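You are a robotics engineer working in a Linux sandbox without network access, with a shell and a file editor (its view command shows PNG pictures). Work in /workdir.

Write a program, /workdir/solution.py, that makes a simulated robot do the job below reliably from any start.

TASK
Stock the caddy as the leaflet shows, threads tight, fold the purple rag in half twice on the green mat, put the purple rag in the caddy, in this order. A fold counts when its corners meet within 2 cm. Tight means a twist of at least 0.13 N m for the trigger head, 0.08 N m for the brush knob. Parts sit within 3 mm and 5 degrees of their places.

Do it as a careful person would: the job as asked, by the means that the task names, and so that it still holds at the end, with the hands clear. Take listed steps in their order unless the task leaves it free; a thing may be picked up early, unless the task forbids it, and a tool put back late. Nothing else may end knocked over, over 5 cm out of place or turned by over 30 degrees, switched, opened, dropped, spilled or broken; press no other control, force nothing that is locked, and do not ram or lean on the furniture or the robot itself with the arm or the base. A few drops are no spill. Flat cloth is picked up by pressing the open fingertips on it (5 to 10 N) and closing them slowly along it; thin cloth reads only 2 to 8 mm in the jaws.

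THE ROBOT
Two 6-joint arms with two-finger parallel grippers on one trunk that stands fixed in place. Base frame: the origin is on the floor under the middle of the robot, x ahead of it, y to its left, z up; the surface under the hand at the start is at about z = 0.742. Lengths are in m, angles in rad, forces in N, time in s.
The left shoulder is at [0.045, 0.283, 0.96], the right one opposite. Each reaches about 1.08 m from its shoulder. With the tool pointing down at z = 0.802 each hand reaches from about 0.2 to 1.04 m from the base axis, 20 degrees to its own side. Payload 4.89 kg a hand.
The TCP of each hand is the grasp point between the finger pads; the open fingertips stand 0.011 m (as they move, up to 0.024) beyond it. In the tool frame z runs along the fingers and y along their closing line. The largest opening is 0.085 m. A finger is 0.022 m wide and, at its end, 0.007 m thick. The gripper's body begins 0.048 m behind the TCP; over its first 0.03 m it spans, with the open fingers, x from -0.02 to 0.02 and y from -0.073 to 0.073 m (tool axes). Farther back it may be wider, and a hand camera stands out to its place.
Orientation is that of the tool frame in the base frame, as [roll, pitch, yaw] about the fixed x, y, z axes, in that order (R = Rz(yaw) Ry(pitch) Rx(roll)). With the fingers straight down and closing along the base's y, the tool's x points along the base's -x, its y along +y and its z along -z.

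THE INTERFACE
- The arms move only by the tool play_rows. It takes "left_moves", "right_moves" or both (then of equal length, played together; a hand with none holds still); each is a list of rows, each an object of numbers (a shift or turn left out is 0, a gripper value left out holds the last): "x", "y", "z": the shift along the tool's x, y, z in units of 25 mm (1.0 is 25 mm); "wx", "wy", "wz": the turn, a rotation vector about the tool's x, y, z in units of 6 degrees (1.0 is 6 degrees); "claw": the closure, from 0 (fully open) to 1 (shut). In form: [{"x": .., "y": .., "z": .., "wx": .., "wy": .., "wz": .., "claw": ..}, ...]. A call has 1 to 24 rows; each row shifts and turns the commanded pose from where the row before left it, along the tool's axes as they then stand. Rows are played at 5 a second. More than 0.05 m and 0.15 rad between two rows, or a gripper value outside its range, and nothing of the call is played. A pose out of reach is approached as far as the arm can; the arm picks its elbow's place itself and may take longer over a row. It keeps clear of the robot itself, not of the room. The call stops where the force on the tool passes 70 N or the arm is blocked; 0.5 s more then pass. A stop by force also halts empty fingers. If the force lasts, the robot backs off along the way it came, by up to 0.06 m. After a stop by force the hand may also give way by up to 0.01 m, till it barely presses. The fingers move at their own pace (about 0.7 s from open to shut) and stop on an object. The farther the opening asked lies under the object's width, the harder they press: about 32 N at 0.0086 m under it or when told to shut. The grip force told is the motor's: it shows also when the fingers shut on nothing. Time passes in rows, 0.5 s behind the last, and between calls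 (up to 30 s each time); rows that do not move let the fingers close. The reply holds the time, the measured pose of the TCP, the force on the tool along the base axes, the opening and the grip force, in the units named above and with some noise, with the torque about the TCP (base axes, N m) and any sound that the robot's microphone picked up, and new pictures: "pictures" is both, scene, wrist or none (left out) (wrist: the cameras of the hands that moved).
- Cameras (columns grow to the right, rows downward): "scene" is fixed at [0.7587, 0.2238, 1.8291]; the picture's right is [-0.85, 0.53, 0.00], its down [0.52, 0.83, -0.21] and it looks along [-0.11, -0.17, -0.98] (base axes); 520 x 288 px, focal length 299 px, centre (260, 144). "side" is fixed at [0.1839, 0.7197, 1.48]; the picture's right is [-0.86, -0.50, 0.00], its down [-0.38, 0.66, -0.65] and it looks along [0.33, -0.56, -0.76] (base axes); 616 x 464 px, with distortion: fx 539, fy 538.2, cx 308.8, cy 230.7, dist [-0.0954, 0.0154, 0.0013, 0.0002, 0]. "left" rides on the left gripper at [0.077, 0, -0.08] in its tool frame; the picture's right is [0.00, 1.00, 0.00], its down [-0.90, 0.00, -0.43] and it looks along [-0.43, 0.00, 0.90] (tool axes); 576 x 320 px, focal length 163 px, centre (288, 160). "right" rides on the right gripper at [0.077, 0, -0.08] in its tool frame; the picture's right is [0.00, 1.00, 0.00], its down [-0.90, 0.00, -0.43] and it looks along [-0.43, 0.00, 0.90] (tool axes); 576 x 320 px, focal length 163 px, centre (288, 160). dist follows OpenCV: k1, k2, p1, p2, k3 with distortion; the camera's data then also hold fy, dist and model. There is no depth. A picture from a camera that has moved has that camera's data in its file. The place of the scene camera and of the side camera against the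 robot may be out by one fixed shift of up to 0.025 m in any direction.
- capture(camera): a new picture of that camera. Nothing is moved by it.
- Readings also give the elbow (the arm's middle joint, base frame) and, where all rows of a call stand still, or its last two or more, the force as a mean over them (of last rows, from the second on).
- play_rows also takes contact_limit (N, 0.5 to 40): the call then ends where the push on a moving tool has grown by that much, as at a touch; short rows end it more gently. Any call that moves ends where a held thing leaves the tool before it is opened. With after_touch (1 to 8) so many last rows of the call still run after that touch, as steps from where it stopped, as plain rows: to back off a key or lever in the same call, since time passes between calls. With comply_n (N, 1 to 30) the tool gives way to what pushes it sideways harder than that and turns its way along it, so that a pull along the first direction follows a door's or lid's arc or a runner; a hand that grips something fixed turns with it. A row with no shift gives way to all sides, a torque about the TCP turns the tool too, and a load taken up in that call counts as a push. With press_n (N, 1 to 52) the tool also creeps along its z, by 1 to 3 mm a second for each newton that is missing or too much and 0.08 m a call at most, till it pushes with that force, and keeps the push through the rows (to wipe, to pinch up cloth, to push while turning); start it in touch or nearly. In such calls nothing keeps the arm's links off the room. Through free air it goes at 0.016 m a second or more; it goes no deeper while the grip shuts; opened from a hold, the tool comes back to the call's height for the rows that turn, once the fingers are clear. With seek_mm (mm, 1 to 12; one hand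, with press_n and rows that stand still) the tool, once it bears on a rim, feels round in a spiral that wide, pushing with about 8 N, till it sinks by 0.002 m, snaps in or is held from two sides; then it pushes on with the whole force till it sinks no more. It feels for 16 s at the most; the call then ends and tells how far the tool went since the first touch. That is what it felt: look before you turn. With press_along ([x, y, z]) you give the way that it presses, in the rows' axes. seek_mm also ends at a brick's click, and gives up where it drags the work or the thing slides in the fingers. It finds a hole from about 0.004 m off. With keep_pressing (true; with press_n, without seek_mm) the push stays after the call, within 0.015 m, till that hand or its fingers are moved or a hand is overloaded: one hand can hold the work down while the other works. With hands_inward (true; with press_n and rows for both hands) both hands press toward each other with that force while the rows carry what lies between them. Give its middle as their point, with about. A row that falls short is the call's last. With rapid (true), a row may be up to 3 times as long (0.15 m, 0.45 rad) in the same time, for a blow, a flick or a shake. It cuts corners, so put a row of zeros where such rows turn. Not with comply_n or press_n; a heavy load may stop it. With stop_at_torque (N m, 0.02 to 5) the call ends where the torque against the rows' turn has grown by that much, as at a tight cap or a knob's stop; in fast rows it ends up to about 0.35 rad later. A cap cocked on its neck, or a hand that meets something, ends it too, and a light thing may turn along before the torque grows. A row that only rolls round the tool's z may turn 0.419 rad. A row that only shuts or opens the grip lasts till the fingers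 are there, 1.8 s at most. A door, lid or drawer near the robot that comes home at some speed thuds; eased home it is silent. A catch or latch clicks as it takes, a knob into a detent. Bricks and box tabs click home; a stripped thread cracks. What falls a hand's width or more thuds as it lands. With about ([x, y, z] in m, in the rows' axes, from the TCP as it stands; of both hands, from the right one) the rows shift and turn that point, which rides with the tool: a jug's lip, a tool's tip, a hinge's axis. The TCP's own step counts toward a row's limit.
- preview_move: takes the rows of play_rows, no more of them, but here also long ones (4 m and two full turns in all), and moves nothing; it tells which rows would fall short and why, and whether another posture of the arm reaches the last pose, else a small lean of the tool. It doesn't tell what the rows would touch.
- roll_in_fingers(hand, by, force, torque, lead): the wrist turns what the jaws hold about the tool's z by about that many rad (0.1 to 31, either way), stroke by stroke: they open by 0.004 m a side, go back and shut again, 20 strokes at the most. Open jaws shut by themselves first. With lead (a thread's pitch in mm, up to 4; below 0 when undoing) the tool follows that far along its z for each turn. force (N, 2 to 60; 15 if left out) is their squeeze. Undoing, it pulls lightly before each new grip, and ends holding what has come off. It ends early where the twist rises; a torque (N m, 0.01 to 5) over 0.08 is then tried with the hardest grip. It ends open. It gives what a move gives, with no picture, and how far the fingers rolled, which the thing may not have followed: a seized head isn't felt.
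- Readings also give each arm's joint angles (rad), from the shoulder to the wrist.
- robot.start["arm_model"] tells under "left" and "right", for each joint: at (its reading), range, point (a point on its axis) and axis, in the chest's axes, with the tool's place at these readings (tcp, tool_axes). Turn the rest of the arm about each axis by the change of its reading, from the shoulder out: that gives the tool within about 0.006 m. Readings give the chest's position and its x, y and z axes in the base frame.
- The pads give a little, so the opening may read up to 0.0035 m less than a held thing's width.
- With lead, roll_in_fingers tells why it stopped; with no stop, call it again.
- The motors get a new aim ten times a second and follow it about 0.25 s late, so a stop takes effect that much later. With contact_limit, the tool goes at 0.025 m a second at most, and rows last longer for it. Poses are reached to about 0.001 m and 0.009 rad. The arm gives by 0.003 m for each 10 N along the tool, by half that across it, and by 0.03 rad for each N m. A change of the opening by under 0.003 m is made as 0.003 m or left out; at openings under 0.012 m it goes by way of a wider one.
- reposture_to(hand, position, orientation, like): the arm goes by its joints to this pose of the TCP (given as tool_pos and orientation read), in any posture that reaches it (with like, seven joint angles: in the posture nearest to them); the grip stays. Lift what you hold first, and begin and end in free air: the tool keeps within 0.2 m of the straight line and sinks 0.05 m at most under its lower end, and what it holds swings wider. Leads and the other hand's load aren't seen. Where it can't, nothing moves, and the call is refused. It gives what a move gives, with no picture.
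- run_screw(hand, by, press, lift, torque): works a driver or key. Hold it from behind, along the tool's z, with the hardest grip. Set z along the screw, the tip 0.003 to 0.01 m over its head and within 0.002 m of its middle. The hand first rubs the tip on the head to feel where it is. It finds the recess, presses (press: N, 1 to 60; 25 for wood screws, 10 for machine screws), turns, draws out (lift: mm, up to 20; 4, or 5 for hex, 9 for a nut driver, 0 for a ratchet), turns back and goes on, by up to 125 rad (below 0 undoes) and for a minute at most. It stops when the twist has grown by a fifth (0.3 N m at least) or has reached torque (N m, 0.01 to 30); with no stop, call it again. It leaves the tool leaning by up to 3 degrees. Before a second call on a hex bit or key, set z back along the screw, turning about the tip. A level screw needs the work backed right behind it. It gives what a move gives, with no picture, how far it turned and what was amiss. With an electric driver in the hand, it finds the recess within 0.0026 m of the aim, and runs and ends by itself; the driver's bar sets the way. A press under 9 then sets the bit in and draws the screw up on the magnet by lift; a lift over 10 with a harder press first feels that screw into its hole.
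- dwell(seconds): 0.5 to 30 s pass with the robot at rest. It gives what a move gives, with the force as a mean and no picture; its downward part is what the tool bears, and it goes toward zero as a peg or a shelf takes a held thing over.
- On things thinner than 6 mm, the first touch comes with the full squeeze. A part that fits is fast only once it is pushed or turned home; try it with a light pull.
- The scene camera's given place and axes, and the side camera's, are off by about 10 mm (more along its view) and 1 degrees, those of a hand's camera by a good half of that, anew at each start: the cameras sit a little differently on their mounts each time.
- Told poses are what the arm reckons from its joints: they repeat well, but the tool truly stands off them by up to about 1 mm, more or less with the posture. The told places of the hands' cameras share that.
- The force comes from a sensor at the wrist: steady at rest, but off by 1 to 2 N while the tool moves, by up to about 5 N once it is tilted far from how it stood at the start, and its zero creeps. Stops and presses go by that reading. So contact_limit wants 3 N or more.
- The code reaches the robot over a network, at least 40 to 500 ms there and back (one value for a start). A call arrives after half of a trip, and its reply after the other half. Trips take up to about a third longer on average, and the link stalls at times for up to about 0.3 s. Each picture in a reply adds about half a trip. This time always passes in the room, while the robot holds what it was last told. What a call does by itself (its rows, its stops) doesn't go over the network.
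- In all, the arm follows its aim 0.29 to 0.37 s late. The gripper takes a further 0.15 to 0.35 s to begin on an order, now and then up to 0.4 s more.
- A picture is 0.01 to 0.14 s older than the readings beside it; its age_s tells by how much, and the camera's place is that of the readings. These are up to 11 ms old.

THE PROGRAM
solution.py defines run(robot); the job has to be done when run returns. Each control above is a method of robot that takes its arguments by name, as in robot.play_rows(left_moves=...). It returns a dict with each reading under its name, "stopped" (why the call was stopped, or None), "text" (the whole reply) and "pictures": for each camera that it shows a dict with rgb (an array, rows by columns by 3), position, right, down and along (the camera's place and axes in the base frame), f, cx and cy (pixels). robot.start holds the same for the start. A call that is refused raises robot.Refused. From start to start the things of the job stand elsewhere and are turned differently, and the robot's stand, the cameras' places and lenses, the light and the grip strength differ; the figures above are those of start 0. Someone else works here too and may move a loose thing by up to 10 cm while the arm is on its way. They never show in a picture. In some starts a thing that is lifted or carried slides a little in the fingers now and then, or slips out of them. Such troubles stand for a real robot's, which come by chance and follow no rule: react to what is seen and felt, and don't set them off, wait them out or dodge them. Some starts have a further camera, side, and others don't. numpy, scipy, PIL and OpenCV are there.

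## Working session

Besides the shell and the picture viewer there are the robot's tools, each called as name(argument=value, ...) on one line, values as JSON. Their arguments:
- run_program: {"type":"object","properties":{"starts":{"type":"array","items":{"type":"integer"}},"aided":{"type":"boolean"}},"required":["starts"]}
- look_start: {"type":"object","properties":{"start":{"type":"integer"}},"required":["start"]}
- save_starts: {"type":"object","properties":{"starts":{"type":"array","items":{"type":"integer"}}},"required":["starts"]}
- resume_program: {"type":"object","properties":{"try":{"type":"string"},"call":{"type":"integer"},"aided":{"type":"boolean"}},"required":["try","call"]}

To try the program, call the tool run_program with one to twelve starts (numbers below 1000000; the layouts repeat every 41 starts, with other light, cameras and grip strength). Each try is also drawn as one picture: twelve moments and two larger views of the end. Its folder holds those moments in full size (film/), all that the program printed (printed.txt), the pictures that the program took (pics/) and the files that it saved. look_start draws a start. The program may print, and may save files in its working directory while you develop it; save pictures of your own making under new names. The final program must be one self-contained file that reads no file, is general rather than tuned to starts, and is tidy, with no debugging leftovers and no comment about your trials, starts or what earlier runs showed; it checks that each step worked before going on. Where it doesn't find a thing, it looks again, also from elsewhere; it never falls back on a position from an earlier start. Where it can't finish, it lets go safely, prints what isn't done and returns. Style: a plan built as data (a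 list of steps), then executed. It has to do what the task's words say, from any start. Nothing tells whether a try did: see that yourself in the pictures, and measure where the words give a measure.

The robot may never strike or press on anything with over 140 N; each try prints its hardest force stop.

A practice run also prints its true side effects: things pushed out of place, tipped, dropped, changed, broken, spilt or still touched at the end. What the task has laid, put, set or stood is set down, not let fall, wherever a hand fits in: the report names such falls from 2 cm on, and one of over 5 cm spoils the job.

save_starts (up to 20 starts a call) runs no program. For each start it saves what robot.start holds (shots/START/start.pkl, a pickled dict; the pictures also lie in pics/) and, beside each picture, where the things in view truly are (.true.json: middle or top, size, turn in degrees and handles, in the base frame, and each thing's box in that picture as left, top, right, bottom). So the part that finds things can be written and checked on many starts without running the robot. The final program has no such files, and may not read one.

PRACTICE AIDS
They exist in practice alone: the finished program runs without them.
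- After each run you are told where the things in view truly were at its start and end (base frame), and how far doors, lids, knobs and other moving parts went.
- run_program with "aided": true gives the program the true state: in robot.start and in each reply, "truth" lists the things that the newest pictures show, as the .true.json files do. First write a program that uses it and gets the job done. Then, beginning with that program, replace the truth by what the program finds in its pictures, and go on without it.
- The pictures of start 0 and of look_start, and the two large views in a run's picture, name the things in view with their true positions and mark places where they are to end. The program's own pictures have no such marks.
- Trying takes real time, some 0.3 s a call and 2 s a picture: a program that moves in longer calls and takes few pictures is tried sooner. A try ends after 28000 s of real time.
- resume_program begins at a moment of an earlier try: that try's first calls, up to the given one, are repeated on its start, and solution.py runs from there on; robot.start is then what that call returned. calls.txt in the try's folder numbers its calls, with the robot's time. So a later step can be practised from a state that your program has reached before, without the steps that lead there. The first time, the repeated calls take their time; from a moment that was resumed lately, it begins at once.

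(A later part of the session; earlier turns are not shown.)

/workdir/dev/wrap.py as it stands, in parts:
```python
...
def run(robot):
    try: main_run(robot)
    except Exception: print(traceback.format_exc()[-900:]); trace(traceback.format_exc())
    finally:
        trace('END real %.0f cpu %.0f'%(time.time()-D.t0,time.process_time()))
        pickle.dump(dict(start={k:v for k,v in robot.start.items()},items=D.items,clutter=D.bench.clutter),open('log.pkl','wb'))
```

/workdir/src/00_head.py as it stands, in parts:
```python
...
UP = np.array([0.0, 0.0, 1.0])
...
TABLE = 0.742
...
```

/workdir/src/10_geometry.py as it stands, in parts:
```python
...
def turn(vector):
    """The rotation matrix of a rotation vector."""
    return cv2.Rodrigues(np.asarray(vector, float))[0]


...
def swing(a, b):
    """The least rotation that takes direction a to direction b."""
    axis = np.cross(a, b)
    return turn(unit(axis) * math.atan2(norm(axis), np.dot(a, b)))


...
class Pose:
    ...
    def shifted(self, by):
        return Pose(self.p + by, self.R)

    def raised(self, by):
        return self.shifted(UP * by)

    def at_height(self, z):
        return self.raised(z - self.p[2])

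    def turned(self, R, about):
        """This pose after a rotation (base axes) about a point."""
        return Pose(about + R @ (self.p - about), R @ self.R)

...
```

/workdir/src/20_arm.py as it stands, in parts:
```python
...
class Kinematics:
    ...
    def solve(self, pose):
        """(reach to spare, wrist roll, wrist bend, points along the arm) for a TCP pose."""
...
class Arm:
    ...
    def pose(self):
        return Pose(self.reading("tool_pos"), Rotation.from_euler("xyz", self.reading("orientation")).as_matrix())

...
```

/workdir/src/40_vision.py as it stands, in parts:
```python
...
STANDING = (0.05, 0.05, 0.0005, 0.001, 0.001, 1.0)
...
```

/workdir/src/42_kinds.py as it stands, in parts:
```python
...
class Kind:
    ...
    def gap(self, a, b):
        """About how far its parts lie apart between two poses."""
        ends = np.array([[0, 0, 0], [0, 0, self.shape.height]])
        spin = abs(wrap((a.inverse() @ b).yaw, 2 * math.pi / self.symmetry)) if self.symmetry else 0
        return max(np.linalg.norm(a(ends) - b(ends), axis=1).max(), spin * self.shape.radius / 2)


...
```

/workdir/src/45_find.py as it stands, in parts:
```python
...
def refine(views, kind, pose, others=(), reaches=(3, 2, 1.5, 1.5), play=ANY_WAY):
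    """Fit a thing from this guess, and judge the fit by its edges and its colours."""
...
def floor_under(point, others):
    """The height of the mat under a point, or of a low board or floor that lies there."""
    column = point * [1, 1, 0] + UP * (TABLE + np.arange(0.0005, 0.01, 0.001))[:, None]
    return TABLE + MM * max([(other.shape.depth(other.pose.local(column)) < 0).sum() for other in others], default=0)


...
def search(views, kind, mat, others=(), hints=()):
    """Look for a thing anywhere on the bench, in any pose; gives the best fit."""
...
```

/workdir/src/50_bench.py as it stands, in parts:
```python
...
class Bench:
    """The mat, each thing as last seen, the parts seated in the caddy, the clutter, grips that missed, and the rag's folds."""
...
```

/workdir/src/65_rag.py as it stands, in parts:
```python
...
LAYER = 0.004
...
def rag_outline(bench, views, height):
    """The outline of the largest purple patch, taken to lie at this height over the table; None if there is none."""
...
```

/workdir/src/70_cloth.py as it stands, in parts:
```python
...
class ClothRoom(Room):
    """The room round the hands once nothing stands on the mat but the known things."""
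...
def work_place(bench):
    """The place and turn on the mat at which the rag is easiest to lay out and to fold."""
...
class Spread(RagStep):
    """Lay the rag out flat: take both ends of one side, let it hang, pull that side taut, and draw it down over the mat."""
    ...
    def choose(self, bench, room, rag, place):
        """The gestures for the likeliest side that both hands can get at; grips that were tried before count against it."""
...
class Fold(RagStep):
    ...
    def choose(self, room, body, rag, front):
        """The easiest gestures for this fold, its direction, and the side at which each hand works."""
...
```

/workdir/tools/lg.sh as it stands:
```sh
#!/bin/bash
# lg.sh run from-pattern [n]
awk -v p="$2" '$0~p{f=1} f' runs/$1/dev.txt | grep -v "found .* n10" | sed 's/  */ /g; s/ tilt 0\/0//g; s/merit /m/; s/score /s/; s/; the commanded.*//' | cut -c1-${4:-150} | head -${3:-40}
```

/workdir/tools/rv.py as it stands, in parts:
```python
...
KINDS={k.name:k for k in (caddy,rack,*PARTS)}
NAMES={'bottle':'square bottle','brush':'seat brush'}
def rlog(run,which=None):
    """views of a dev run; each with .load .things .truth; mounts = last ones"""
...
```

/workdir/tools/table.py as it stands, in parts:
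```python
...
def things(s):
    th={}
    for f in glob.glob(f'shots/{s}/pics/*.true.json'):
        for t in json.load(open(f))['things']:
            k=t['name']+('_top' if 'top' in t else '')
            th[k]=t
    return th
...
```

```bash
cd /workdir; grep -H "in hand" runs/02[3-6]*/dev.txt | sed 's/runs\///; s/\/dev.txt:/ /' | python3 -c "
import sys,re
n=0
for l in sys.stdin:
    m=re.search(r'err \[(.*?)\] tilt (\d+)/(\d+)',l)
    if not m: continue
    n+=1; e=[float(v) for v in m[1].split()]
    if max(map(abs,e))>2.4 or abs(int(m[2])-int(m[3]))>3: print(l.split()[0],l.split()[2],e,m[2],m[3])
print(n)"; tools/lg.sh 026_start189 "screw on the brush knob" 200 150 | cut -d' ' -f3- | grep -v "check caddy\|found caddy" | awk '/lint roll/{exit} {print}' | grep -v "stroke True" | head -90
```

```text
024_start59 #40 [0.1, 0.1, -21.6] 0 0
024_start59 #48 [-0.3, 0.3, -21.0] 0 0
025_start128 #1245 [-1.2, 1.1, 1.1] 179 0
025_start128 #1307 [-0.6, 0.6, 1.0] 179 0
025_start128 #1417 [3.6, 0.4, 1.6] 0 179
025_start128 #1419 [-3.6, 0.4, 7.4] 0 178
025_start128 #1471 [-5.7, 1.2, 7.3] 90 92
025_start132 #36 [0.2, -0.1, 4.8] 0 3
025_start132 #1022 [-0.4, -0.4, 2.5] 0 0
025_start132 #1083 [-2.1, 0.1, 6.0] 90 86
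025_start132 #1102 [1.4, 0.1, -0.5] 0 4
025_start132 #1104 [-3.5, 0.3, 5.4] 0 5
025_start132 #1198 [2.4, -0.2, -0.2] 179 0
025_start132 #1231 [0.7, -0.1, 1.3] 179 0
025_start135 #43 [-2.0, 0.3, 3.9] 0 3
025_start135 #51 [-2.9, -0.6, 4.0] 0 2
025_start135 #97 [-3.1, -0.5, 4.0] 0 2
025_start135 #268 [2.9, -0.8, -1.5] 0 4
025_start135 #276 [3.2, -0.3, -1.6] 0 4
025_start135 #314 [3.0, -0.9, -1.3] 0 4
025_start135 #322 [3.3, -0.4, -1.5] 0 4
025_start135 #360 [1.8, -0.4, -5.5] 0 1
025_start135 #368 [2.5, -0.3, -5.2] 0 1
025_start135 #406 [2.8, -0.2, -5.5] 0 2
025_start135 #414 [2.4, -0.0, -5.3] 0 1
025_start135 #449 [-0.4, -0.2, -0.7] 0 4
025_start139 #41 [2.9, 0.0, -3.7] 0 2
025_start139 #1168 [-5.9, -0.4, 14.6] 0 0
025_start139 #1220 [-5.3, -0.6, 14.7] 179 0
025_start139 #1252 [0.8, -0.7, 0.4] 179 0
025_start139 #1273 [1.3, 0.3, -1.3] 0 179
025_start139 #1275 [-7.3, 0.8, 5.9] 0 177
025_start139 #1328 [-8.6, -0.8, 7.8] 89 90
025_start139 #1365 [-2.0, -0.6, 7.7] 0 0
025_start139 #1417 [-1.5, 0.0, 7.7] 90 90
025_start139 #1452 [2.0, 1.0, -1.6] 0 180
025_start139 #1541 [-2.2, -0.4, 7.0] 0 0
025_start139 #1593 [-1.2, -0.2, 6.9] 90 90
025_start139 #1628 [2.6, 0.7, -1.3] 0 180
025_start139 #1630 [-3.6, 0.7, 5.3] 0 179
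025_start139 #1683 [-4.7, 0.1, 6.1] 90 90
025_start141 #1264 [-1.0, 0.4, 0.3] 179 0
025_start141 #1297 [-0.6, 0.4, 1.1] 179 0
025_start143 #35 [-4.0, 0.1, -0.5] 0 4
025_start148 #416 [-2.1, -0.8, 1.9] 0 4
025_start148 #1353 [0.5, -0.0, -0.3] 179 0
025_start148 #1385 [0.5, 0.4, 0.4] 179 0
025_start148 #1387 [-0.6, -0.1, 3.0] 90 93
025_start148 #1415 [2.6, 0.6, 0.1] 0 180
025_start148 #1502 [-4.6, -0.1, -3.7] 0 3
025_start153 #39 [0.2, -0.8, -2.6] 0 0
025_start153 #100 [0.4, -0.9, -2.1] 0 6
025_start153 #102 [-0.3, -0.8, 3.1] 0 1
025_start153 #203 [0.0, -0.6, 4.2] 2 1
025_start156 #61 [-3.7, 1.5, 2.2] 0 1
025_start156 #87 [1.7, -0.1, -0.7] 0 4
025_start156 #214 [1.6, -0.4, -0.7] 0 4
025_start163 #1100 [-0.1, -0.1, 0.9] 179 0
025_start163 #1132 [0.5, -0.1, 1.4] 179 0
025_start163 #1152 [1.4, 0.5, 2.5] 90 90
025_start163 #1154 [1.7, 0.7, 2.0] 0 179
025_start163 #1238 [-2.8, 0.4, 1.3] 89 89
025_start163 #1242 [-1.5, 0.5, 10.0] 0 0
025_start163 #1294 [-1.5, 0.4, 9.1] 90 89
025_start163 #1336 [2.5, -0.0, 1.9] 90 90
025_start163 #1338 [2.3, -0.2, 0.9] 0 180
025_start163 #1390 [2.8, 0.2, 1.7] 89 90
025_start163 #1423 [-3.1, 0.3, 1.2] 89 89
025_start163 #1477 [-2.6, 0.4, 1.3] 90 89
025_start163 #1520 [2.7, 0.7, 2.5] 90 89
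025_start163 #1522 [2.0, 0.5, 2.5] 0 179
025_start163 #1574 [2.8, 0.1, 2.2] 89 89
026_start166 #38 [-0.8, -0.5, -4.1] 0 1
026_start166 #66 [-0.8, -1.1, -3.4] 0 1
026_start166 #203 [0.1, 0.3, 2.8] 0 1
026_start169 #114 [0.1, -0.2, 3.3] 0 4
026_start173 #368 [-0.8, 2.5, -0.1] 0 0
026_start180 #134 [3.4, -0.1, 0.1] 0 0
026_start183 #54 [-0.2, -0.9, -2.5] 0 1
026_start184 #55 [0.9, 1.2, -2.7] 0 0
026_start186 #524 [0.4, 0.4, -4.1] 0 0
026_start189 #30 [-1.6, -1.0, -4.9] 0 2
026_start189 #186 [0.4, -0.7, 0.4] 0 4
026_start189 #267 [5.3, 0.2, -13.6] 0 17
026_start189 #309 [1.6, -0.7, -7.1] 0 5
026_start197 #31 [-2.3, -0.3, -3.3] 0 1
026_start197 #168 [-1.0, -0.6, -3.9] 0 2
422
#173 v49 ===== screw on the brush knob
#179 v52 found brush knob n3 m0.76 [ 0.621 -0.385 0.755] tilt 0 err [-0.6 -1. -0.3]
#179 v52 carry right cost 3.97 rank 0 slant 15>14 home True [ 0.621 -0.385 0.742] [0.733 0.105 0.781]
#182 v53 check brush knob n1 m0.74 s0.88/62 gap 0.7 [ 0.4 -0.4 0. ] err [-0.2 -1.4 -0.3]
#184 v53 take [0.2 0.1 0.2] 0.0275 0.0277
#186 v54 in hand err [ 0.4 -0.7 0.4] tilt 0/4
#188 v54 peck left 4.7 at [-0.9 0.3]
#189 v54 press left 0.7 [ 0.4 0.7 -0.1] rim [-29. -27.] 0.0275
#190 v54 peck left -0.6 at [-0.1 0.1]
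#190 v54 arc 1.2000000000000002 1.2000000000000002
#231 v54 stroke False total 1359 z 38.4 [ 0.5 -1.6 0.3] [0.16 0.04 0.07] 0.0275
#245 v54 firm 13 0.1393164735351634
#253 v57 check brush knob n3 m0.76 s0.84/187 gap 3.6 [ 0.5 -0. 3.5] err [-0.3 -0.8 0.6]
#253 v57 ===== put in the roller handle
#260 v60 found roller handle n3 m0.74 [0.954 0.127 0.796] tilt 48 err [-0.3 1.4 0.3] tilt 48/50
#260 v60 carry left cost 5.22 rank 1 slant 16>59 home True [0.897 0.129 0.747] [0.67 0.089 0.747]
#263 v61 check roller handle n1 m0.68 s0.74/180 gap 0.9 [-0.1 0.5 0.7] err [-0.4 1.9 1. ] tilt 48/50
#265 v61 take [-0.5 -0.4 -0.1] 0.0236 0.023600000000000003
#267 v62 in hand err [ 5.3 0.2 -13.6] tilt 0/17
#269 v62 peck left 3.8 at [ 1.9 -0. ]
#277 v65 check roller handle n3 m0.15 s0.22/388 gap 2.0 [-0.1 0.3 -0.7] err [108.1 112.3 59.6] tilt 1/97
#277 v65 TROUBLE the roller handle isn't at its place
#277 v65 ===== put in the roller handle
#300 v78 found roller handle n3 m0.76 [ 0.563 -0.023 0.763] tilt 96 err [ 0.8 -1.5 0.8] tilt 96/97
#300 v78 carry right cost 4.20 rank 1 slant 51>44 home True [ 0.635 -0.043 0.771] [0.669 0.091 0.747]
#304 v79 check roller handle n1 m0.75 s0.85/194 gap 1.1 [ 0.4 0.2 -0.8] err [ 1.2 -1.4 -0. ] tilt 96/97
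#306 v79 take [ 0.4 -0.2 0.1] 0.0236 0.023600000000000003
#309 v80 in hand err [ 1.6 -0.7 -7.1] tilt 0/5
#311 v80 peck left 43.5 at [-0.8 0.4]
#312 v80 press left 43.4 [-0.1 0. 3.4] rim [40. -6.] 0.0236
#314 v80 peck left 43.7 at [-1.2 0.4]
#315 v80 press left 43.5 [-0.1 -0.8 3.7] rim [33. 34.] 0.0236
#317 v80 peck left 43.6 at [-1.5 -0.6]
#318 v80 press left 43.5 [0.1 0.3 3.8] rim [ 22. -12.] 0.0236
#320 v80 peck left 43.5 at [-2.1 0.2]
#321 v80 press left 43.4 [ 0.5 -0.4 4. ] rim [25. 27.] 0.0236
#323 v80 peck left 43.3 at [-3.4 -0.7]
#324 v80 press left 43.2 [-0.2 -0.9 3.7] rim [34. 40.] 0.0236
#326 v80 peck left 43.4 at [-5.1 -0.9]
#327 v80 press left 43.2 [ 0.2 -0.7 3. ] rim [41. 49.] 0.0236
#329 v80 peck left 43.0 at [-6.5 -1.8]
#330 v80 press left 42.9 [-0.6 -0.7 4. ] rim [31. 13.] 0.0236
#332 v80 peck left 42.9 at [-6.7 -2.4]
#333 v80 press left 42.7 [ 0. -0.6 3.4] rim [46. 18.] 0.0236
#335 v80 peck left 43.1 at [-7.9 -2.6]
#336 v80 press left 42.9 [-0.4 -0.4 4.1] rim [24. 9.] 0.0236
#338 v80 peck left 43.0 at [-8.1 -3.8]
#339 v80 press left 43.0 [-0.1 0. 3.9] rim [29. -5.] 0.0236
#341 v80 peck left 42.1 at [-10.8 -3.5]
#342 v80 press left 40.3 [-3.1 -0.4 4.2] rim [36. 13.] 0.0236
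#344 v80 peck left 40.1 at [-12.1 -2.1]
#345 v80 press left 39.4 [-1.3 1.9 3.2] rim [-12. 25.] 0.0236
#347 v80 peck left 40.5 at [-12.2 -2.4]
#348 v80 press left 41.0 [-1.7 2.1 3.4] rim [12. 10.] 0.0236
#350 v80 peck left 41.5 at [-11.9 -4.2]
#351 v80 press left 40.9 [-1. 1.7 3.8] rim [10. 34.] 0.0236
#353 v80 peck left 42.7 at [-12.9 -5.3]
#354 v80 press left 42.8 [-1.3 2. 3.5] rim [-4. 15.] 0.0236
#356 v80 peck left 44.2 at [-11.8 -8.6]
#357 v80 press left 43.8 [-0.6 -0.1 3.8] rim [49. -7.] 0.0236
#358 v80 TROUBLE the roller handle doesn't go into its place
#358 v80 ===== put in the roller handle
#361 v80 set down at 5.1
#387 v93 found roller handle n3 m0.78 [ 0.563 -0.023 0.762] tilt 96 err [ 0.9 -1.4 0.3] tilt 96/97
#387 v93 carry right cost 4.50 rank 2 slant 51>45 home False [ 0.635 -0.044 0.771] [ 0.559 -0.289 0.742]
#391 v94 check roller handle n1 m0.66 s0.73/149 gap 1.2 [-0.6 0.1 0.2] err [ 0.3 -1.3 0.4] tilt 95/97
#393 v94 take [0.2 0.5 0.3] 0.0213 0.020800000000000003
#396 v94 set down at 1.9
#404 v97 found roller handle n3 m0.80 [ 0.643 -0.292 0.763] tilt 96 err [-2.2 -1.1 1.3] tilt 96/96
v100 found roller handle n3 m0.78 [ 0.643 -0.292 0.763] tilt 96 err [-2.1 -1.1 1. ] tilt 96/96
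v100 carry right cost 4.07 rank 1 slant 51>44 home True [ 0.568 -0.29 0.771] [0.67 0.09 0.747]
v101 check roller handle n1 m0.73 s0.84/194 gap 1.2 [ 0.5 -0.5 -0.4] err [-1.6 -1.7 0.6] tilt 95/96
v101 take [-0.6 -0.5 0.5] 0.0236 0.023600000000000003
v102 in hand err [ 2.1 -1. 0.6] tilt 0/1
v102 peck left 40.2 at [ 1. -0.6]
v102 press left 38.8 [-2.1 -2.5 3.5] rim [72. 24.] 0.0236
v102 peck left 39.0 at [ 0.3 -1.3]
v102 press left 32.3 [ 0.2 -2. 0.4] rim [ 13. 144.] 0.0236
v102 peck left -0.9 at [-0.5 -1.5]
v105 check roller handle n3 m0.71 s0.83/400 gap 0.7 [-0.3 0.5 -0.3] err [-0. -1.8 -1. ]
```

```bash
cd /workdir; ls runs/026_start189; grep "stroke\|firm" runs/026_start189/dev.txt | tail -14 | cut -c1-130; echo; grep -h "firm" -B1 runs/026_*/dev.txt | grep -v "^--" | sed 's/  */ /g' | cut -d' ' -f4- | paste - - | cut -c1-130
```

```text
calls.txt
dev.txt
film
film.png
log.pkl
pics
printed.txt
solution.py
 355 #132 v38   stroke False total 736 z 118.6 [-0.4  0.2 -0.1] [ 0.   -0.09  0.  ] 0.018
 357 #134 v38     firm 1 0.24990499509692432
 495 #191 v54   stroke True total 68 z 44.9 [1.5 1.3 3.9] [-0.01 -0.07  0.02] 0.0275
 508 #195 v54   stroke True total 207 z 44.8 [-0.1 -0.7  5.2] [-0.16  0.12  0.01] 0.0275
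 520 #199 v54   stroke True total 344 z 44.7 [ 1.8 -1.   4.1] [0.18 0.16 0.01] 0.0275
 533 #203 v54   stroke True total 481 z 44.0 [ 1.9 -3.6  3.9] [0.15 0.07 0.04] 0.0275
 548 #207 v54   stroke True total 619 z 44.1 [-1.2  2.9  4.9] [0.07 0.1  0.03] 0.0275
 560 #211 v54   stroke True total 756 z 41.2 [0.  5.2 4.8] [0.21 0.06 0.03] 0.0281
 573 #215 v54   stroke True total 894 z 40.0 [-0.4  6.1  4.4] [0.3  0.05 0.02] 0.0281
 587 #219 v54   stroke True total 1031 z 40.0 [-0.2  7.1  4.8] [0.34 0.06 0.05] 0.0281
 600 #223 v54   stroke True total 1169 z 39.6 [2.2 7.  5.4] [0.24 0.07 0.03] 0.0281
 614 #227 v54   stroke True total 1306 z 39.2 [-0.3  5.9  4.4] [0.15 0.02 0.02] 0.0275
 626 #231 v54   stroke False total 1359 z 38.4 [ 0.5 -1.6  0.3] [0.16 0.04 0.07] 0.0275
 639 #245 v54     firm 13 0.1393164735351634

v41 stroke False total 739 z 119.2 [ 0.3 -0.3 1.1] [ 0.04 -0.05 0. ] 0.018	v41 firm 1 0.3403453843412074
v57 stroke False total 2162 z 36.3 [ 1. -1.5 0.7] [0.1 0.04 0.12] 0.0272	v57 firm 0 0.2659792895814999
v43 stroke False total 818 z 118.3 [0.4 0.5 1. ] [-0.03 0.05 -0.03] 0.018	v43 firm 1 0.2699675946179694
v59 stroke False total 2148 z 39.0 [ 0.4 -1.5 0.7] [ 0.04 -0.07 -0.1 ] 0.0275	v59 firm 13 0.12999380478454867
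v30 stroke False total 739 z 119.4 [0.5 0.2 0.6] [ 0. -0.02 -0.01] 0.018	v30 firm 2 0.30970141231487147
v74 stroke False total 2149 z 36.4 [0.8 0. 0.7] [ 0.11 0.09 -0.02] 0.0275	v74 firm 13 0.12993982316735464
v30 stroke False total 737 z 118.8 [0.1 0.5 0.4] [-0.01 0.01 0. ] 0.018	v30 firm 3 0.3600625698480153
v46 stroke False total 2147 z 36.5 [ 0.2 -0.8 0.6] [0.14 0.02 0. ] 0.0276	v46 firm 13 0.15557210975044664
v30 stroke False total 735 z 119.7 [-0.3 0.1 1.1] [ 0. -0.04 -0.01] 0.018	v30 firm 1 0.30002220508767485
v46 stroke False total 29 z 45.1 [-0.6 0.6 0. ] [-0.06 0.12 -0.05] 0.0279	v46 firm 13 0.0004532838839927167
v46 stroke False total 1347 z 42.1 [0.1 0.2 1.3] [-0.16 0.05 -0.02] 0.0275	v46 firm 13 0.02042282559532975
v46 stroke False total 2145 z 41.6 [0.4 1. 2.1] [-0.13 0.03 -0.03] 0.0279	v46 firm 13 0.12016696185268343
v30 stroke False total 735 z 119.2 [-0.2 0.2 1. ] [-0.01 -0.05 -0.03] 0.0181	v30 firm 3 0.34986113127289686
v46 stroke False total 2146 z 36.8 [ 0. 0.7 -0.2] [-0.08 -0.01 -0.01] 0.0279	v46 firm 13 0.13971991066533737
v34 stroke False total 736 z 118.8 [-0.7 0.7 1.1] [-0.07 0.09 0. ] 0.018	v34 firm 2 0.3299272869144199
v50 stroke False total 1957 z 37.1 [ 0.8 0.5 -1. ] [-0.01 0.05 0.06] 0.0281	v50 firm 13 0.08171960157818337
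v50 stroke False total 2156 z 36.1 [ 0.1 0.4 -0.3] [-0.08 -0.03 -0.02] 0.0276	v50 firm 2 0.159082517412916
v69 stroke False total 736 z 118.6 [ 0. -0.9 -0.4] [ 0.08 0.04 -0.02] 0.018	v69 firm 3 0.2800701430651349
v113 stroke False total 483 z 45.1 [ 1.5 0.3 -0.2] [0.09 0.11 0.01] 0.0275	v113 firm 13 0.0645784358353102
stroke False total 2155 z 38.7 [-0.4 -0.6 -0.8] [-0.04 -0.01 -0.07] 0.0275	firm 13 0.13789768276750997
v38 stroke False total 736 z 118.6 [-0.4 0.2 -0.1] [ 0. -0.09 0. ] 0.018	v38 firm 1 0.24990499509692432
v54 stroke False total 1359 z 38.4 [ 0.5 -1.6 0.3] [0.16 0.04 0.07] 0.0275	v54 firm 13 0.1393164735351634
v33 stroke False total 733 z 120.1 [-0.7 -0.1 1.2] [-0.03 0.01 0.02] 0.018	v33 firm 3 0.33955993750927166
v49 stroke False total 2136 z 37.1 [1.6 1.4 1.6] [-0.03 0.09 -0.07] 0.0275	v49 firm 13 0.09830801717453146
v49 stroke False total 2159 z 36.9 [-0.1 0.8 0.5] [-0.1 0.12 -0.05] 0.0275	v49 firm 3 0.35849984986932387
v30 stroke False total 814 z 119.8 [ 0.7 0.5 -0.1] [-0.15 -0.21 0.03] 0.018	v30 firm 1 0.24999387299348835
```

```bash
cd /workdir; tools/lg.sh 026_start169 "put in the roll cover" 200 160 | cut -d' ' -f3- | grep -v "check caddy\|found caddy\| hem \|measures" | head -42; python3 - <<'EOF'
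import pickle
d=pickle.load(open('/workdir/runs/026_start169/log.pkl','rb')); last=None
for i,e in enumerate(d['items']):
    t=e['truth'].get('roll cover')
    if t:
        c=[round(v,3) for v in t['centre']]
        if c!=last: print(i,e['call'],c,t['tilt']); last=c
EOF
```

```text
#341 v78 ===== put in the roll cover
#347 v81 found roll cover n3 m0.61 [ 0.678 -0.284 0.78 ] tilt 0 err [-1.4 0.8 -0.4]
#347 v81 carry right cost 2.06 rank 0 slant 0>0 home True [ 0.678 -0.284 0.741] [ 0.784 -0.027 0.829]
#350 v82 check roll cover n1 m0.62 s0.86/140 gap 1.2 [ 0.4 -0.3 -1. ] err [-1.1 0.5 -1.4]
#352 v82 take [ 0.1 -0.5 -0.2] 0.0449 0.0461
#354 v83 in hand err [1.7 0.4 0.5] tilt 0/1
#357 v83 peck left -0.9 at [ 0.4 -0.3]
#365 v86 check roll cover n3 m0.58 s0.82/420 gap 1.7 [ 0.6 1. -1.1] err [-1.9 0.8 -1.4]
#365 v86 STOCKED real 1707
#365 v86 ===== spread the rag on the mat
#368 v88 rag [ 0.81 -0.165] area 0.0300 open 0.37 top 54 d01,12,23,30,02,13 [100, 53, 200, 144, 113, 211] cz [ 2. 38. 2. 2.]
#368 v88 spread [ 0.745 -0.309 0.742] 0.34524669662782104 NONE
#373 v88 pinch right w 5.1 dz 7.8 [-0.4 -0.3 6.8]
#379 v90 rag [ 0.637 -0.333] area 0.0375 open 0.47 top 57 d01,12,23,30,02,13 [114, 203, 210, 224, 281, 242] cz [2. 2. 3. 2.]
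#382 v92 rag [ 0.637 -0.333] area 0.0374 open 0.47 top 57 d01,12,23,30,02,13 [114, 203, 210, 224, 281, 242] cz [2. 2. 3. 2.]
#382 v92 spread [ 0.745 -0.309 0.742] 0.34524669662782104 left tw-45 lean0 c0.7 at [ 0.574 -0.27 ] right tw0 lean0 c0.0 at [ 0.637 -0.448]
#387 v92 pinch left w 6.8 dz 6.2 [1.1 0.3 6.5]
#389 v92 pinch right w 5.4 dz 2.3 [0.3 1.4 7.1]
v92 slack 21
v92 slack -21
v94 rag [ 0.851 -0.258] area 0.0483 open 0.58 top 36 d01,12,23,30,02,13 [100, 274, 225, 255, 367, 166] cz [ 4. 20. 25. 10.]
v96 rag [ 0.848 -0.261] area 0.0472 open 0.58 top 36 d01,12,23,30,02,13 [100, 274, 225, 255, 367, 166] cz [ 4. 20. 25. 10.]
v96 spread [ 0.745 -0.309 0.742] 0.34524669662782104 left tw180 lean0 c0.4 at [ 0.758 -0.126] right tw0 lean0 c0.0 at [ 0.737 -0.351]
v96 pinch left w 5.4 dz 2.8 [0.8 1.1 5.8]
v96 pinch right w 3.7 dz 2.5 [-1.5 0.6 6.9]
v96 slack 3
v96 slack -5
v98 rag [ 0.783 -0.307] area 0.0808 open 1.0 top 12 d01,12,23,30,02,13 [269, 298, 276, 289, 403, 398] cz [12. 2. 4. 7.]
v98 TROUBLE the rag doesn't lie flat
v98 ===== spread the rag on the mat
v103 rag [ 0.783 -0.307] area 0.0809 open 1.0 top 12 d01,12,23,30,02,13 [269, 298, 276, 289, 403, 398] cz [12. 2. 4. 7.]
v103 spread [ 0.745 -0.309 0.742] 0.34524669662782104 left tw180 lean0 c0.4 at [ 0.628 -0.226] right tw0 lean0 c0.0 at [ 0.717 -0.474]
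v103 pinch left w 4.8 dz 3.1 [ 0.2 -1.6 7.1]
v103 pinch right w 5.1 dz 2.3 [1. 0.1 6.8]
v103 slack 9
v103 slack -10
v105 rag [ 0.783 -0.297] area 0.0825 open 1.0 top 16 d01,12,23,30,02,13 [272, 294, 273, 297, 401, 403] cz [ 2. 13. 16. 2.]
v105 spread [ 0.745 -0.309 0.742] 0.34524669662782104 left tw180 lean20 c1.2 at [ 0.857 -0.137] right tw0 lean0 c0.0 at [ 0.943 -0.381]
v105 STOPPED stopped in row 10 (left hand): the arm was blocked (forearm on something outside)
v105 STOPPED stopped in row 4 (left hand): the arm was blocked (forearm on something outside)
v105 pinch left w 25.5 dz 26.1 [0.5 1.2 1.6]
v105 pinch right w 3.1 dz 2.6 [0.1 2.3 7.4]
0 2 [0.679, -0.285, 0.78] 0
83 354 [0.786, -0.026, 0.958] 1
84 361 [0.786, -0.027, 0.867] 0
106 459 [0.791, -0.033, 0.928] 14
```

```bash
cd /workdir; python3 - <<'EOF'
import pickle,glob
for f in sorted(glob.glob('/workdir/runs/026_*/log.pkl')):
    d=pickle.load(open(f,'rb')); T=d['items'][-1]['truth']
    w=lambda a:(a+180)%360-180
    print(f[-16:-8],'trig',round(w(T['trigger head']['yaw']-T['caddy']['yaw'])),'bottle',round(w(T['square bottle']['yaw']-T['caddy']['yaw'])),'brush',round(w(T['seat brush']['yaw']-T['caddy']['yaw'])),{k.split()[-1]:T[k]['tilt'] for k in ('square bottle','dip tube','trigger head','seat brush','brush knob','roller handle','lint roll','roll cover') if T[k]['tilt']>1}, 'caddy moved',[round(1000*(a-b)) for a,b in zip(T['caddy']['centre'],d['items'][9]['truth']['caddy']['centre'])])
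EOF
for s in 169 197; do grep -A22 "screw on the trigger" runs/026_start$s/dev.txt | head -0;  awk '/screw on the trigger/{f=1} /put in the brush/{f=0} f' runs/026_start$s/dev.txt | grep "peck\|press\|stroke\|in hand\|arc\|carry" | sed 's/  */ /g' | cut -d' ' -f5- | cut -c1-120; done
```

```text
start166 trig -4 bottle 88 brush -2 {} caddy moved [-2, 0, 0]
start169 trig -83 bottle 178 brush 179 {'cover': 14} caddy moved [-3, -1, 0]
start173 trig -4 bottle -92 brush -1 {} caddy moved [-1, 0, 0]
start177 trig -4 bottle -92 brush 179 {} caddy moved [0, -1, 0]
start180 trig 0 bottle 88 brush 179 {} caddy moved [4, 1, 0]
start182 trig 0 bottle -1 brush 179 {} caddy moved [4, 1, 0]
start183 trig -50 bottle -180 brush -80 {'head': 100, 'cover': 90} caddy moved [0, 0, 0]
start184 trig -1 bottle 88 brush -1 {} caddy moved [1, 0, 0]
start186 trig -2 bottle -91 brush -1 {} caddy moved [-4, 2, 0]
start189 trig -1 bottle -92 brush -1 {} caddy moved [0, -2, 0]
start194 trig 1 bottle -1 brush -1 {} caddy moved [0, 0, 0]
start197 trig -79 bottle 178 brush 0 {'brush': 90, 'knob': 90} caddy moved [0, 4, 0]
carry left cost 2.38 rank 0 slant 3>0 home True [0.755 0.301 0.746] [0.791 0.11 0.862]
in hand err [ 0.1 -0.2 3.3] tilt 0/4
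peck left -3.9 at [ 0. -1.1]
arc 1.8 3.9
stroke True total 103 z 121.4 [ 1.2 -0.2 1.5] [-0.13 -0.41 0. ] 0.018
stroke True total 283 z 120.7 [-2.2 1.3 4.4] [0.05 0.3 0.02] 0.018
stroke True total 463 z 118.5 [-1.7 0.9 3.3] [-0.09 0.03 0.03] 0.018
stroke True total 643 z 119.0 [-3.3 -0.5 5.2] [-0.29 0.31 0.01] 0.018
stroke False total 818 z 118.3 [0.4 0.5 1. ] [-0.03 0.05 -0.03] 0.018
carry left cost 2.74 rank 0 slant 4>0 home True [0.737 0.301 0.748] [0.847 0.138 0.862]
in hand err [1.8 0. 1.5] tilt 0/3
peck left -3.3 at [-0.8 0.6]
arc 1.4000000000000001 4.3
stroke True total 80 z 123.1 [ 0.7 -0.3 3.5] [-0.03 -0.24 0.03] 0.018
stroke True total 260 z 120.5 [-0.7 -1.2 4.2] [-0.32 0.17 0.03] 0.018
stroke True total 440 z 119.5 [-1.6 -1.7 4.1] [-0.24 0.1 0.03] 0.018
stroke True total 620 z 118.9 [1.6 0.1 3.6] [-0.17 -0.25 0.04] 0.018
stroke True total 800 z 118.6 [-0.9 0.2 3.9] [-0.02 0.01 0.02] 0.018
stroke False total 814 z 119.8 [ 0.7 0.5 -0.1] [-0.15 -0.21 0.03] 0.018
```

```bash
cd /workdir; export OMP_NUM_THREADS=1 OPENBLAS_NUM_THREADS=1; cat > tools/t33.py <<'EOF'
# free vs standing fits on the look_round triples
exec(open('tools/rv.py').read().split("if __name__")[0])
import re
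def one(run):
    L=open(run+'/dev.txt').read().split('\n'); jobs=[]
    for l in L:
        m=re.search(r'v(\d+)   found (.*) n3 merit (\S+) \[(.*?)\] tilt (\d+) err .* tilt \d+/(\d+)',l)
        if m and m[2]!='caddy' and (int(m[5])<15 or int(m[6])<15) and float(m[3])>0.45: jobs.append((int(m[1]),m[2]))
    jobs=jobs[:14]; b,V=rlog(run,[k for i,_ in jobs for k in (i-2,i-1,i,i+1)]); out=[]
    for i,name in jobs:
        kind=KINDS[name]; views=[V[k] for k in (i-2,i-1,i)]; t=V[i].truth[NAMES.get(name,name)]
        if i+1 not in V or kind not in V[i+1].things: continue
        others=[s for k,s in V[i].things.items() if k is not kind]; pose=V[i+1].things[kind].pose
        best=refine(views,kind,pose,others); random=np.random.default_rng(0)
        for _ in range(8):
            spin, shift = random.normal(size=(2, 3)) * [[0.12], [0.002]]
            best = max(best, refine(views, kind, best.pose.turned(turn(spin), best.middle).shifted(shift), others), key=lambda s:s.merit)
        upright = best.pose.turned(swing(best.pose.axis, UP), best.middle).at_height(floor_under(best.middle, others))
        st = refine(views, kind, upright, others, (4, 3, 2, 1.5), STANDING)
        out.append((run[-3:],i,name.split()[-1],best.merit,st.merit,kind.gap(st.pose,best.pose)*1000,math.degrees(best.pose.tilt),t['tilt'],(best.middle-t['centre'])*1000,(st.middle-t['centre'])*1000,(upright.p[2]-TABLE)*1000))
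    return out
from multiprocessing import Pool
R=[r for o in Pool(2).map(one,sorted(glob.glob('runs/026_*'))+sorted(glob.glob('runs/025_*')),1) for r in o]
pickle.dump(R,open('/tmp/t33.pkl','wb')); print(len(R))
for r in R:
    if r[4]<r[3]-(0.08 if r[5]<4 else 0.025) or r[7]>1 or abs(r[9]).max()>3.2: print(*r[:3],'free %.2f st %.2f gap %.1f tilt %.0f/%d'%r[3:8],r[8].round(),r[9].round(),'floor %d'%r[10])
EOF
time python tools/t33.py | sed 's/  */ /g' | awk '!s[$1 $3]++'
```

```text
multiprocessing.pool.RemoteTraceback: 
"""
Traceback (most recent call last):
  File "/workdir/tools/t33.py", line 9, in one
    jobs=jobs[:14]; b,V=rlog(run,[k for i,_ in jobs for k in (i-2,i-1,i,i+1)]); out=[]
                        ~~~~^^^^^^^^^^^^^^^^^^^^^^^^^^^^^^^^^^^^^^^^^^^^^^^^^^
  File "<string>", line 8, in rlog
FileNotFoundError: [Errno 2] No such file or directory: 'runs/025_start136/log.pkl'
"""

The above exception was the direct cause of the following exception:

Traceback (most recent call last):
  File "/workdir/tools/t33.py", line 23, in <module>
    R=[r for o in Pool(2).map(one,sorted(glob.glob('runs/026_*'))+sorted(glob.glob('runs/025_*')),1) for r in o]
                  ~~~~~~~~~~~^^^^^^^^^^^^^^^^^^^^^^^^^^^^^^^^^^^^^^^^^^^^^^^^^^^^^^^^^^^^^^^^^^^^^^^
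FileNotFoundError: [Errno 2] No such file or directory: 'runs/025_start136/log.pkl'

real	1m7.561s
user	2m4.821s
sys	0m2.085s
```

```bash
cd /workdir; export OMP_NUM_THREADS=1 OPENBLAS_NUM_THREADS=1; sed -i "s|sorted(glob.glob('runs/026_\*'))+sorted(glob.glob('runs/025_\*'))|[os.path.dirname(f) for f in sorted(glob.glob('runs/02[56]_*/log.pkl'))]|" tools/t33.py; python tools/t33.py | sed 's/  */ /g' | awk '!s[$1 $3]++'
```

```text
207
128 21 tube free 0.50 st 0.29 gap 81.7 tilt 59/0 [ 62. -9. -29.] [62. -8. 0.] floor 8
128 148 cover free 0.66 st 0.63 gap 77.1 tilt 180/0 [ 1. 1. -1.] [ 1. 1. -0.] floor 0
132 22 tube free 0.68 st 0.58 gap 3.0 tilt 1/0 [ 1. -0. -1.] [ 1. -0. 1.] floor 10
132 127 cover free 0.65 st 0.62 gap 77.4 tilt 180/0 [ 0. 1. -1.] [ 0. 1. -0.] floor 0
139 34 head free 0.41 st 0.26 gap 85.6 tilt 123/0 [ 5. -13. 19.] [ 8. -13. -0.] floor 0
139 152 cover free 0.66 st 0.63 gap 76.3 tilt 180/0 [-0. -0. 0.] [-0. -0. 0.] floor 0
141 185 cover free 0.66 st 0.63 gap 77.3 tilt 180/0 [ 1. 0. -1.] [ 1. 0. -0.] floor 0
148 221 cover free 0.65 st 0.63 gap 76.7 tilt 180/0 [ 0. -1. 1.] [ 0. -1. 0.] floor 0
163 33 head free 0.63 st 0.55 gap 6.4 tilt 7/5 [-1. -0. -0.] [ 2. -1. -0.] floor 0
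163 104 cover free 0.66 st 0.61 gap 77.4 tilt 180/0 [ 1. 1. -1.] [ 1. 1. -0.] floor 0
169 33 tube free 0.59 st 0.51 gap 3.2 tilt 1/0 [ 1. 1. -1.] [2. 1. 1.] floor 10
169 41 head free 0.66 st 0.62 gap 4.2 tilt 3/0 [ 1. 1. -3.] [ 1. 1. -1.] floor 8
173 58 knob free 0.80 st 0.72 gap 2.7 tilt 1/0 [2. 0. 3.] [ 2. 0. -0.] floor 0
180 20 tube free 0.65 st 0.55 gap 3.8 tilt 1/0 [ 0. -0. -1.] [ 1. -1. 1.] floor 10
197 12 bottle free 0.68 st 0.58 gap 3.7 tilt 1/0 [ 0. -2. 4.] [-0. -2. 1.] floor 0
197 20 tube free 0.68 st 0.58 gap 2.7 tilt 1/0 [-1. 1. -1.] [-0. 1. 1.] floor 10
197 28 head free 0.66 st 0.60 gap 4.2 tilt 5/1 [-2. 1. -2.] [-1. 1. -1.] floor 8
197 44 knob free 0.78 st 0.67 gap 4.5 tilt 1/0 [-1. -3. 4.] [-1. -3. -0.] floor 0
```

```bash
cd /workdir; cat > tools/cg.sh <<'EOF'
#!/bin/bash
# compact cloth log: cg.sh run [n] [skip]
awk '/===== spread/{f=1} f' runs/$1/dev.txt | grep -v "check\|found\| hem \|=====\|slack" | sed 's/  */ /g; s/^ *[0-9]* #[0-9]* //; s/d01,12,23,30,02,13 //; s/area [0-9.]* //; s/, / /g; s/\. / /g; s/\.\]/]/g; s/\[ /[/g; s/lean/ln/g; s/\(pinch [lr]\)[a-z]*/\1/; s/\(dz [-0-9.]*\) .*/\1/; s/\(\.[0-9][0-9]\)[0-9]\{5,\}/\1/; s/ 0.742//; s/true-seen.*//; s/; the commanded.*//' | awk '{v=$1; $1=""; if($0!=last && $0!=last2){ if($2=="rag"||$2=="spread"||$2=="fold"||$2=="stow"||$2=="TROUBLE") printf "\n%s%s",v,$0; else printf " |%s",$0}; last2=last; last=$0} END{print ""}' | sed 's/measures/m/g; s/\[292 276\] [0-9.]*//; s/| m \[[0-9 ]*\] *\(|\|$\)/\1/' | tail -n +$((${3:-0}+2)) | head -${2:-30} | cut -c1-210
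EOF
chmod +x tools/cg.sh; for s in 182 177; do echo "--- $s"; tools/cg.sh 026_start$s 26; done; echo --- 180; tools/cg.sh 026_start180 12 19
```

```text
--- 182
v75 rag [0.615 -0.018] open 0.37 top 54 [100 53 200 144 113 211] cz [2 38 2 2] | m [136 126 215 197] [276 292] 1.079 
v75 spread [0.581 -0.101] 0.00 left tw0 ln0 c0.0 at [0.713 0.008] right tw0 ln0 c0.0 at [0.581 -0.104] | pinch l w 3.6 dz 2.0 | pinch r w 0.0 dz 4.5
v75 TROUBLE the right hand didn't get hold of the rag
v80 rag [0.609 -0.013] open 0.39 top 54 [100 54 241 178 113 250] cz [2 39 2 2] | m [132 159 192 200] [276 292] 1.055 
v80 spread [0.581 -0.101] 0.00 left tw0 ln0 c0.0 at [0.721 0.026] right tw0 ln0 c0.0 at [0.575 -0.104] | pinch l w 3.6 dz 2.0 | pinch r w 3.6 dz 3.2
v82 rag [0.604 -0.097] open 1.0 top 7 [277 297 273 297 405 404] cz [7 3 2 1]
v82 spread [0.581 -0.101] 0.00 left tw180 ln0 c0.2 at [0.475 0.026] right tw0 ln0 c0.0 at [0.473 -0.215] | pinch l w 2.1 dz 2.4 | pinch r w 3.2 dz 3.3
v84 rag [0.606 -0.116] open 0.99 top 19 [267 291 278 284 397 396] cz [19 15 3 10]
v84 spread [0.581 -0.101] 0.00 left tw0 ln0 c0.0 at [0.466 -0.007] right tw0 ln0 c0.0 at [0.488 -0.247] | pinch l w 4.8 dz 2.5 | pinch r w 7.6 dz 3.2
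v86 rag [0.609 -0.098] open 0.98 top 17 [279 284 274 294 395 404] cz [2 2 16 12]
v86 TROUBLE the rag doesn't lie flat
v91 rag [0.609 -0.1 ] open 0.98 top 17 [279 284 274 294 395 404] cz [2 2 16 12]
v91 spread [0.581 -0.101] 0.00 left tw0 ln0 c0.0 at [0.742 0.021] right tw0 ln0 c0.0 at [0.737 -0.216] | pinch l w 6.3 dz 2.7 | pinch r w 6.7 dz 2.9
v93 rag [0.598 -0.091] open 1.0 top 11 [279 295 275 297 405 406] cz [2 2 11 3]
v93 spread [0.581 -0.101] 0.00 left tw180 ln0 c0.2 at [0.473 0.036] right tw0 ln0 c0.0 at [0.46 -0.204] | pinch l w 1.3 dz 2.5 | pinch r w 2.7 dz 3.3
v95 rag [0.613 -0.101] open 1.0 top 13 [274 293 278 297 406 402] cz [9 13 2 2]
v95 spread [0.581 -0.101] 0.00 left tw0 ln0 c0.0 at [0.742 0.024] right tw0 ln0 c0.0 at [0.751 -0.215] | pinch l w 6.3 dz 2.4 | pinch r w 3.2 dz 2.8
v97 rag [0.597 -0.108] open 1.0 top 12 [274 294 279 297 403 406] cz [12 2 2 2] | m [301 298 275 278] [276 292] 0.985 
v99 rag [0.597 -0.108] open 1.0 top 12 [274 294 279 297 403 406] cz [12 2 2 2] | m [301 298 274 278] [276 292] 0.983 
v99 fold [-0.999 -0.035 0 ] left tw180 ln0 c0.2 at [0.732 0.023] right tw0 ln0 c0.0 at [0.739 -0.227] | pinch l w 3.6 dz 1.8 | pinch r w 4.0 dz 2.8 | Traceback (most recent call last): | "solution.py" line 2339
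--- 177
v75 rag [0.617 -0.018] open 0.37 top 54 [100 53 200 144 113 211] cz [2 38 2 2] | m [211 217 124 123] [276 292] 1.12 
v75 spread [0.58 -0.08] -0.00 left tw0 ln0 c0.0 at [0.711 0.009] right tw0 ln0 c0.0 at [0.579 -0.105] | pinch l w 4.0 dz 2.1 | pinch r w 0.0 dz 4.5
v75 TROUBLE the right hand didn't get hold of the rag
v80 rag [0.609 -0.014] open 0.4 top 53 [101 55 245 182 115 255] cz [2 38 2 2] | m [130 168 198 204] [276 292] 1.047 
v80 spread [0.58 -0.08] -0.00 left tw0 ln0 c0.0 at [0.724 0.031] right tw0 ln0 c0.0 at [0.576 -0.106] | pinch l w 4.4 dz 2.2 | pinch r w 0.0 dz 4.4
v80 TROUBLE the right hand didn't get hold of the rag
v85 rag [0.611 -0.011] open 0.41 top 52 [100 50 252 185 115 257] cz [2 36 2 2] | m [129 165 218 207] [276 292] 1.027 
v85 spread [0.58 -0.08] -0.00 left tw0 ln0 c0.0 at [0.728 0.034] right tw0 ln0 c0.0 at [0.575 -0.107] | pinch l w 3.6 dz 2.4 | pinch r w 3.6 dz 3.0
v87 rag [0.601 -0.082] open 1.0 top 7 [277 296 275 294 403 404] cz [7 2 2 2] | m [300 300 278 278] [276 292] 0.989 
v89 rag [0.6 -0.082] open 1.0 top 7 [277 296 275 294 403 404] cz [7 2 2 2] | m [300 298 276 280] [276 292] 0.992 
v89 fold [-1 0.01 0 ] left tw180 ln0 c0.2 at [0.739 0.044] right tw0 ln0 c0.0 at [0.737 -0.209] | pinch l w 0.0 dz 2.5
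v89 TROUBLE the left hand didn't get hold of the rag
v94 rag [0.606 -0.079] open 1.0 top 9 [276 297 273 286 398 402] cz [7 2 2 1]
v94 TROUBLE the rag no longer lies ready
v96 rag [0.607 -0.079] open 1.0 top 9 [276 297 273 286 398 402] cz [7 2 2 1]
v96 spread [0.58 -0.08] -0.00 left tw0 ln0 c0.0 at [0.484 0.047] right tw0 ln0 c0.0 at [0.471 -0.194] | pinch l w 3.6 dz 2.9 | pinch r w 3.6 dz 2.8
v98 rag [0.611 -0.075] open 1.0 top 14 [272 293 277 293 400 402] cz [14 14 4 5]
v98 spread [0.58 -0.08] -0.00 left tw0 ln0 c0.0 at [0.746 0.043] right tw0 ln0 c0.0 at [0.744 -0.196] | pinch l w 2.4 dz 3.7 | pinch r w 4.0 dz 2.9
v100 rag [0.594 -0.085] open 1.0 top 10 [275 296 278 296 405 404] cz [10 7 4 6] | m [300 300 276 278] [276 292] 0.994 
v102 rag [0.594 -0.085] open 1.0 top 10 [275 296 278 296 405 404] cz [10 7 4 6] | m [302 302 278 278] [276 292] 0.986 
v102 fold [-1 -0.017 0 ] left tw180 ln0 c0.2 at [0.731 0.046] right tw0 ln0 c0.0 at [0.735 -0.208] | pinch l w 2.8 dz 2.4 | pinch r w 2.4 dz 2.6 | drag -10 -4 | drag -8 -4
v106 rag [0.527 -0.083] open 0.51 top 16 [274 10 278 10 276 276] cz [6 7 3 3] | m [150 150 280 280] [151 278] 0.995
v108 rag [0.527 -0.084] open 0.51 top 16 [274 10 278 10 276 276] cz [6 7 3 3] | m [150 152 280 280] [151 278] 1.002
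v108 fold [0.001 1 -0 ] right tw0 ln0 c0.1 at [0.504 -0.207] | pinch r w 6.4 dz 4.8 | drag -12 4
v111 rag [0.527 -0.019] open 0.26 top 45 [12 18 17 10 15 18] cz [6 13 19 3] | m [142 138 148 154] [140 151] 0.972
v114 rag [0.524 -0.022] open 0.26 top 45 [12 18 17 10 15 18] cz [6 13 19 3]
--- 180
v104 fold [0.033 0.999 -0 ] right tw0 ln0 c0.0 at [0.642 -0.27 ] | pinch r w 7.5 dz 4.9 | drag -13 6
v107 rag [0.663 -0.137] open 0.36 top 40 [211 211 9 14 17 208] cz [2 8 17 16]
v109 rag [0.656 -0.138] open 0.36 top 40 [211 211 9 14 17 208] cz [2 8 17 16] | m [226 155 145 167] [138 148] 0.92
v109 TROUBLE the corners don't meet
v114 rag [0.664 -0.137] open 0.36 top 40 [211 211 9 14 17 208] cz [2 8 17 16] | m [158 146 225 155] [146 276] 0.949
v114 TROUBLE the rag no longer lies ready
v116 rag [0.664 -0.137] open 0.36 top 40 [211 211 9 14 17 208] cz [2 8 17 16] | m [145 158 156 226] [276 292] 0.944 
v116 TROUBLE the rag no longer lies ready
v118 rag [0.665 -0.136] open 0.36 top 40 [211 211 9 14 17 208] cz [2 8 17 16] | m [147 159 154 227] [276 292] 0.947 
v118 spread [0.708 -0.16] -0.00 left tw0 ln0 c0.0 at [0.62 -0.042] right tw0 ln0 c0.0 at [0.592 -0.225] | pinch l w 6.1 dz 7.7 | pinch r w 3.7 dz 4.9
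v120 rag [0.786 -0.166] open 0.55 top 52 [254 287 15 258 263 290] cz [2 7 24 12]
v122 rag [0.787 -0.155] open 0.55 top 52 [254 287 15 258 263 290] cz [2 7 24 12] | m [118 186 286 220] [276 292] 1.133 
```

```bash
cd /workdir; export OMP_NUM_THREADS=1 OPENBLAS_NUM_THREADS=1; grep -n "LIMB_RADIUS\|limbs" src/*.py; cat > tools/t34.py <<'EOF'
exec(open('tools/rv.py').read().split("if __name__")[0])
for run,i,dz in (('026_start180',75,0.030),('026_start180',80,0.043),('026_start169',105,0.026)):
    b,V=rlog(run,[i-1,i]); v=V[i]; bench=Bench(b); bench.mat=v.mat; bench.things=v.things; bench.clutter=b.clutter
    rag=rag_outline(bench,[V[i-1],v],LAYER); room=ClothRoom(bench); place=work_place(bench); g=Spread().choose(bench,room,rag,place)[0]
    pose=g.poses[0].raised(dz); J=np.vstack([g.arm.kin.shoulder,g.arm.kin.solve(pose)[3]]); print(run,g.poses[0].p,'joints',J.round(3).tolist())
    for n,(a,c) in zip(('upper','fore','w1','link'),zip(J,J[1:])):
        P=np.linspace(a,c,40); best=min((cKDTree(s.pose(s.shape.surface)).query(P)[0].min(),k.name,cKDTree(s.pose(s.shape.surface)).query(P)[0].argmin()) for k,s in v.things.items()); print('   ',n,'%.3f %s %d'%best)
m=b.robot.start['arm_model']['left']; print(np.round(m['point'],3).tolist()); print(np.round(m['axis'],2).tolist(), m['tcp'])
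EOF
python tools/t34.py
```

```text
src/20_arm.py:7:LIMB_RADIUS = 0.075
src/20_arm.py:57:    def limbs(self, pose):
src/40_vision.py:85:        limbs = other.kin.limbs(other.pose) - self.pose.p
src/40_vision.py:87:        covered = (rays @ limbs.T > np.sqrt(np.maximum((limbs ** 2).sum(1) - LIMB_RADIUS ** 2, 0))).any(-1)
026_start180 [ 0.9214 -0.099   0.7638] joints [[0.06, 0.42, 0.96], [0.445, 0.259, 1.042], [0.801, 0.111, 0.971], [0.749, -0.013, 0.971], [0.833, -0.048, 1.013]]
    upper 0.310 caddy 39
    fore 0.069 roll cover 39
    w1 0.069 roll cover 0
    link 0.151 roll cover 0
026_start180 [ 0.9257 -0.0976  0.7628] joints [[0.06, 0.42, 0.96], [0.442, 0.267, 1.066], [0.794, 0.125, 0.966], [0.744, 0.001, 0.966], [0.824, -0.031, 1.015]]
    upper 0.333 caddy 39
    fore 0.066 roll cover 39
    w1 0.066 roll cover 0
    link 0.141 roll cover 2
026_start169 [ 0.8571 -0.1372  0.7646] joints [[0.06, 0.42, 0.96], [0.438, 0.255, 1.063], [0.792, 0.102, 0.993], [0.738, -0.021, 0.993], [0.827, -0.06, 1.018]]
    upper 0.330 caddy 39
    fore 0.067 trigger head 39
    w1 0.067 trigger head 0
    link 0.092 roll cover 1
[[0.06, 0.42, 0.0], [0.005, 0.293, 0.0], [0.005, 0.293, 0.0], [0.159, 0.37, 0.41], [0.516, 0.216, 0.361], [0.466, 0.099, 0.361], [0.557, 0.059, 0.261]]
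[[0.0, 0.0, -1.0], [0.4, 0.92, 0.0], [0.0, 0.0, 0.0], [0.4, 0.92, 0.0], [-0.4, -0.92, 0.0], [0.92, -0.4, 0.0], [0.0, 0.0, 1.0]] [0.5573, 0.0592, 0.1187]
```

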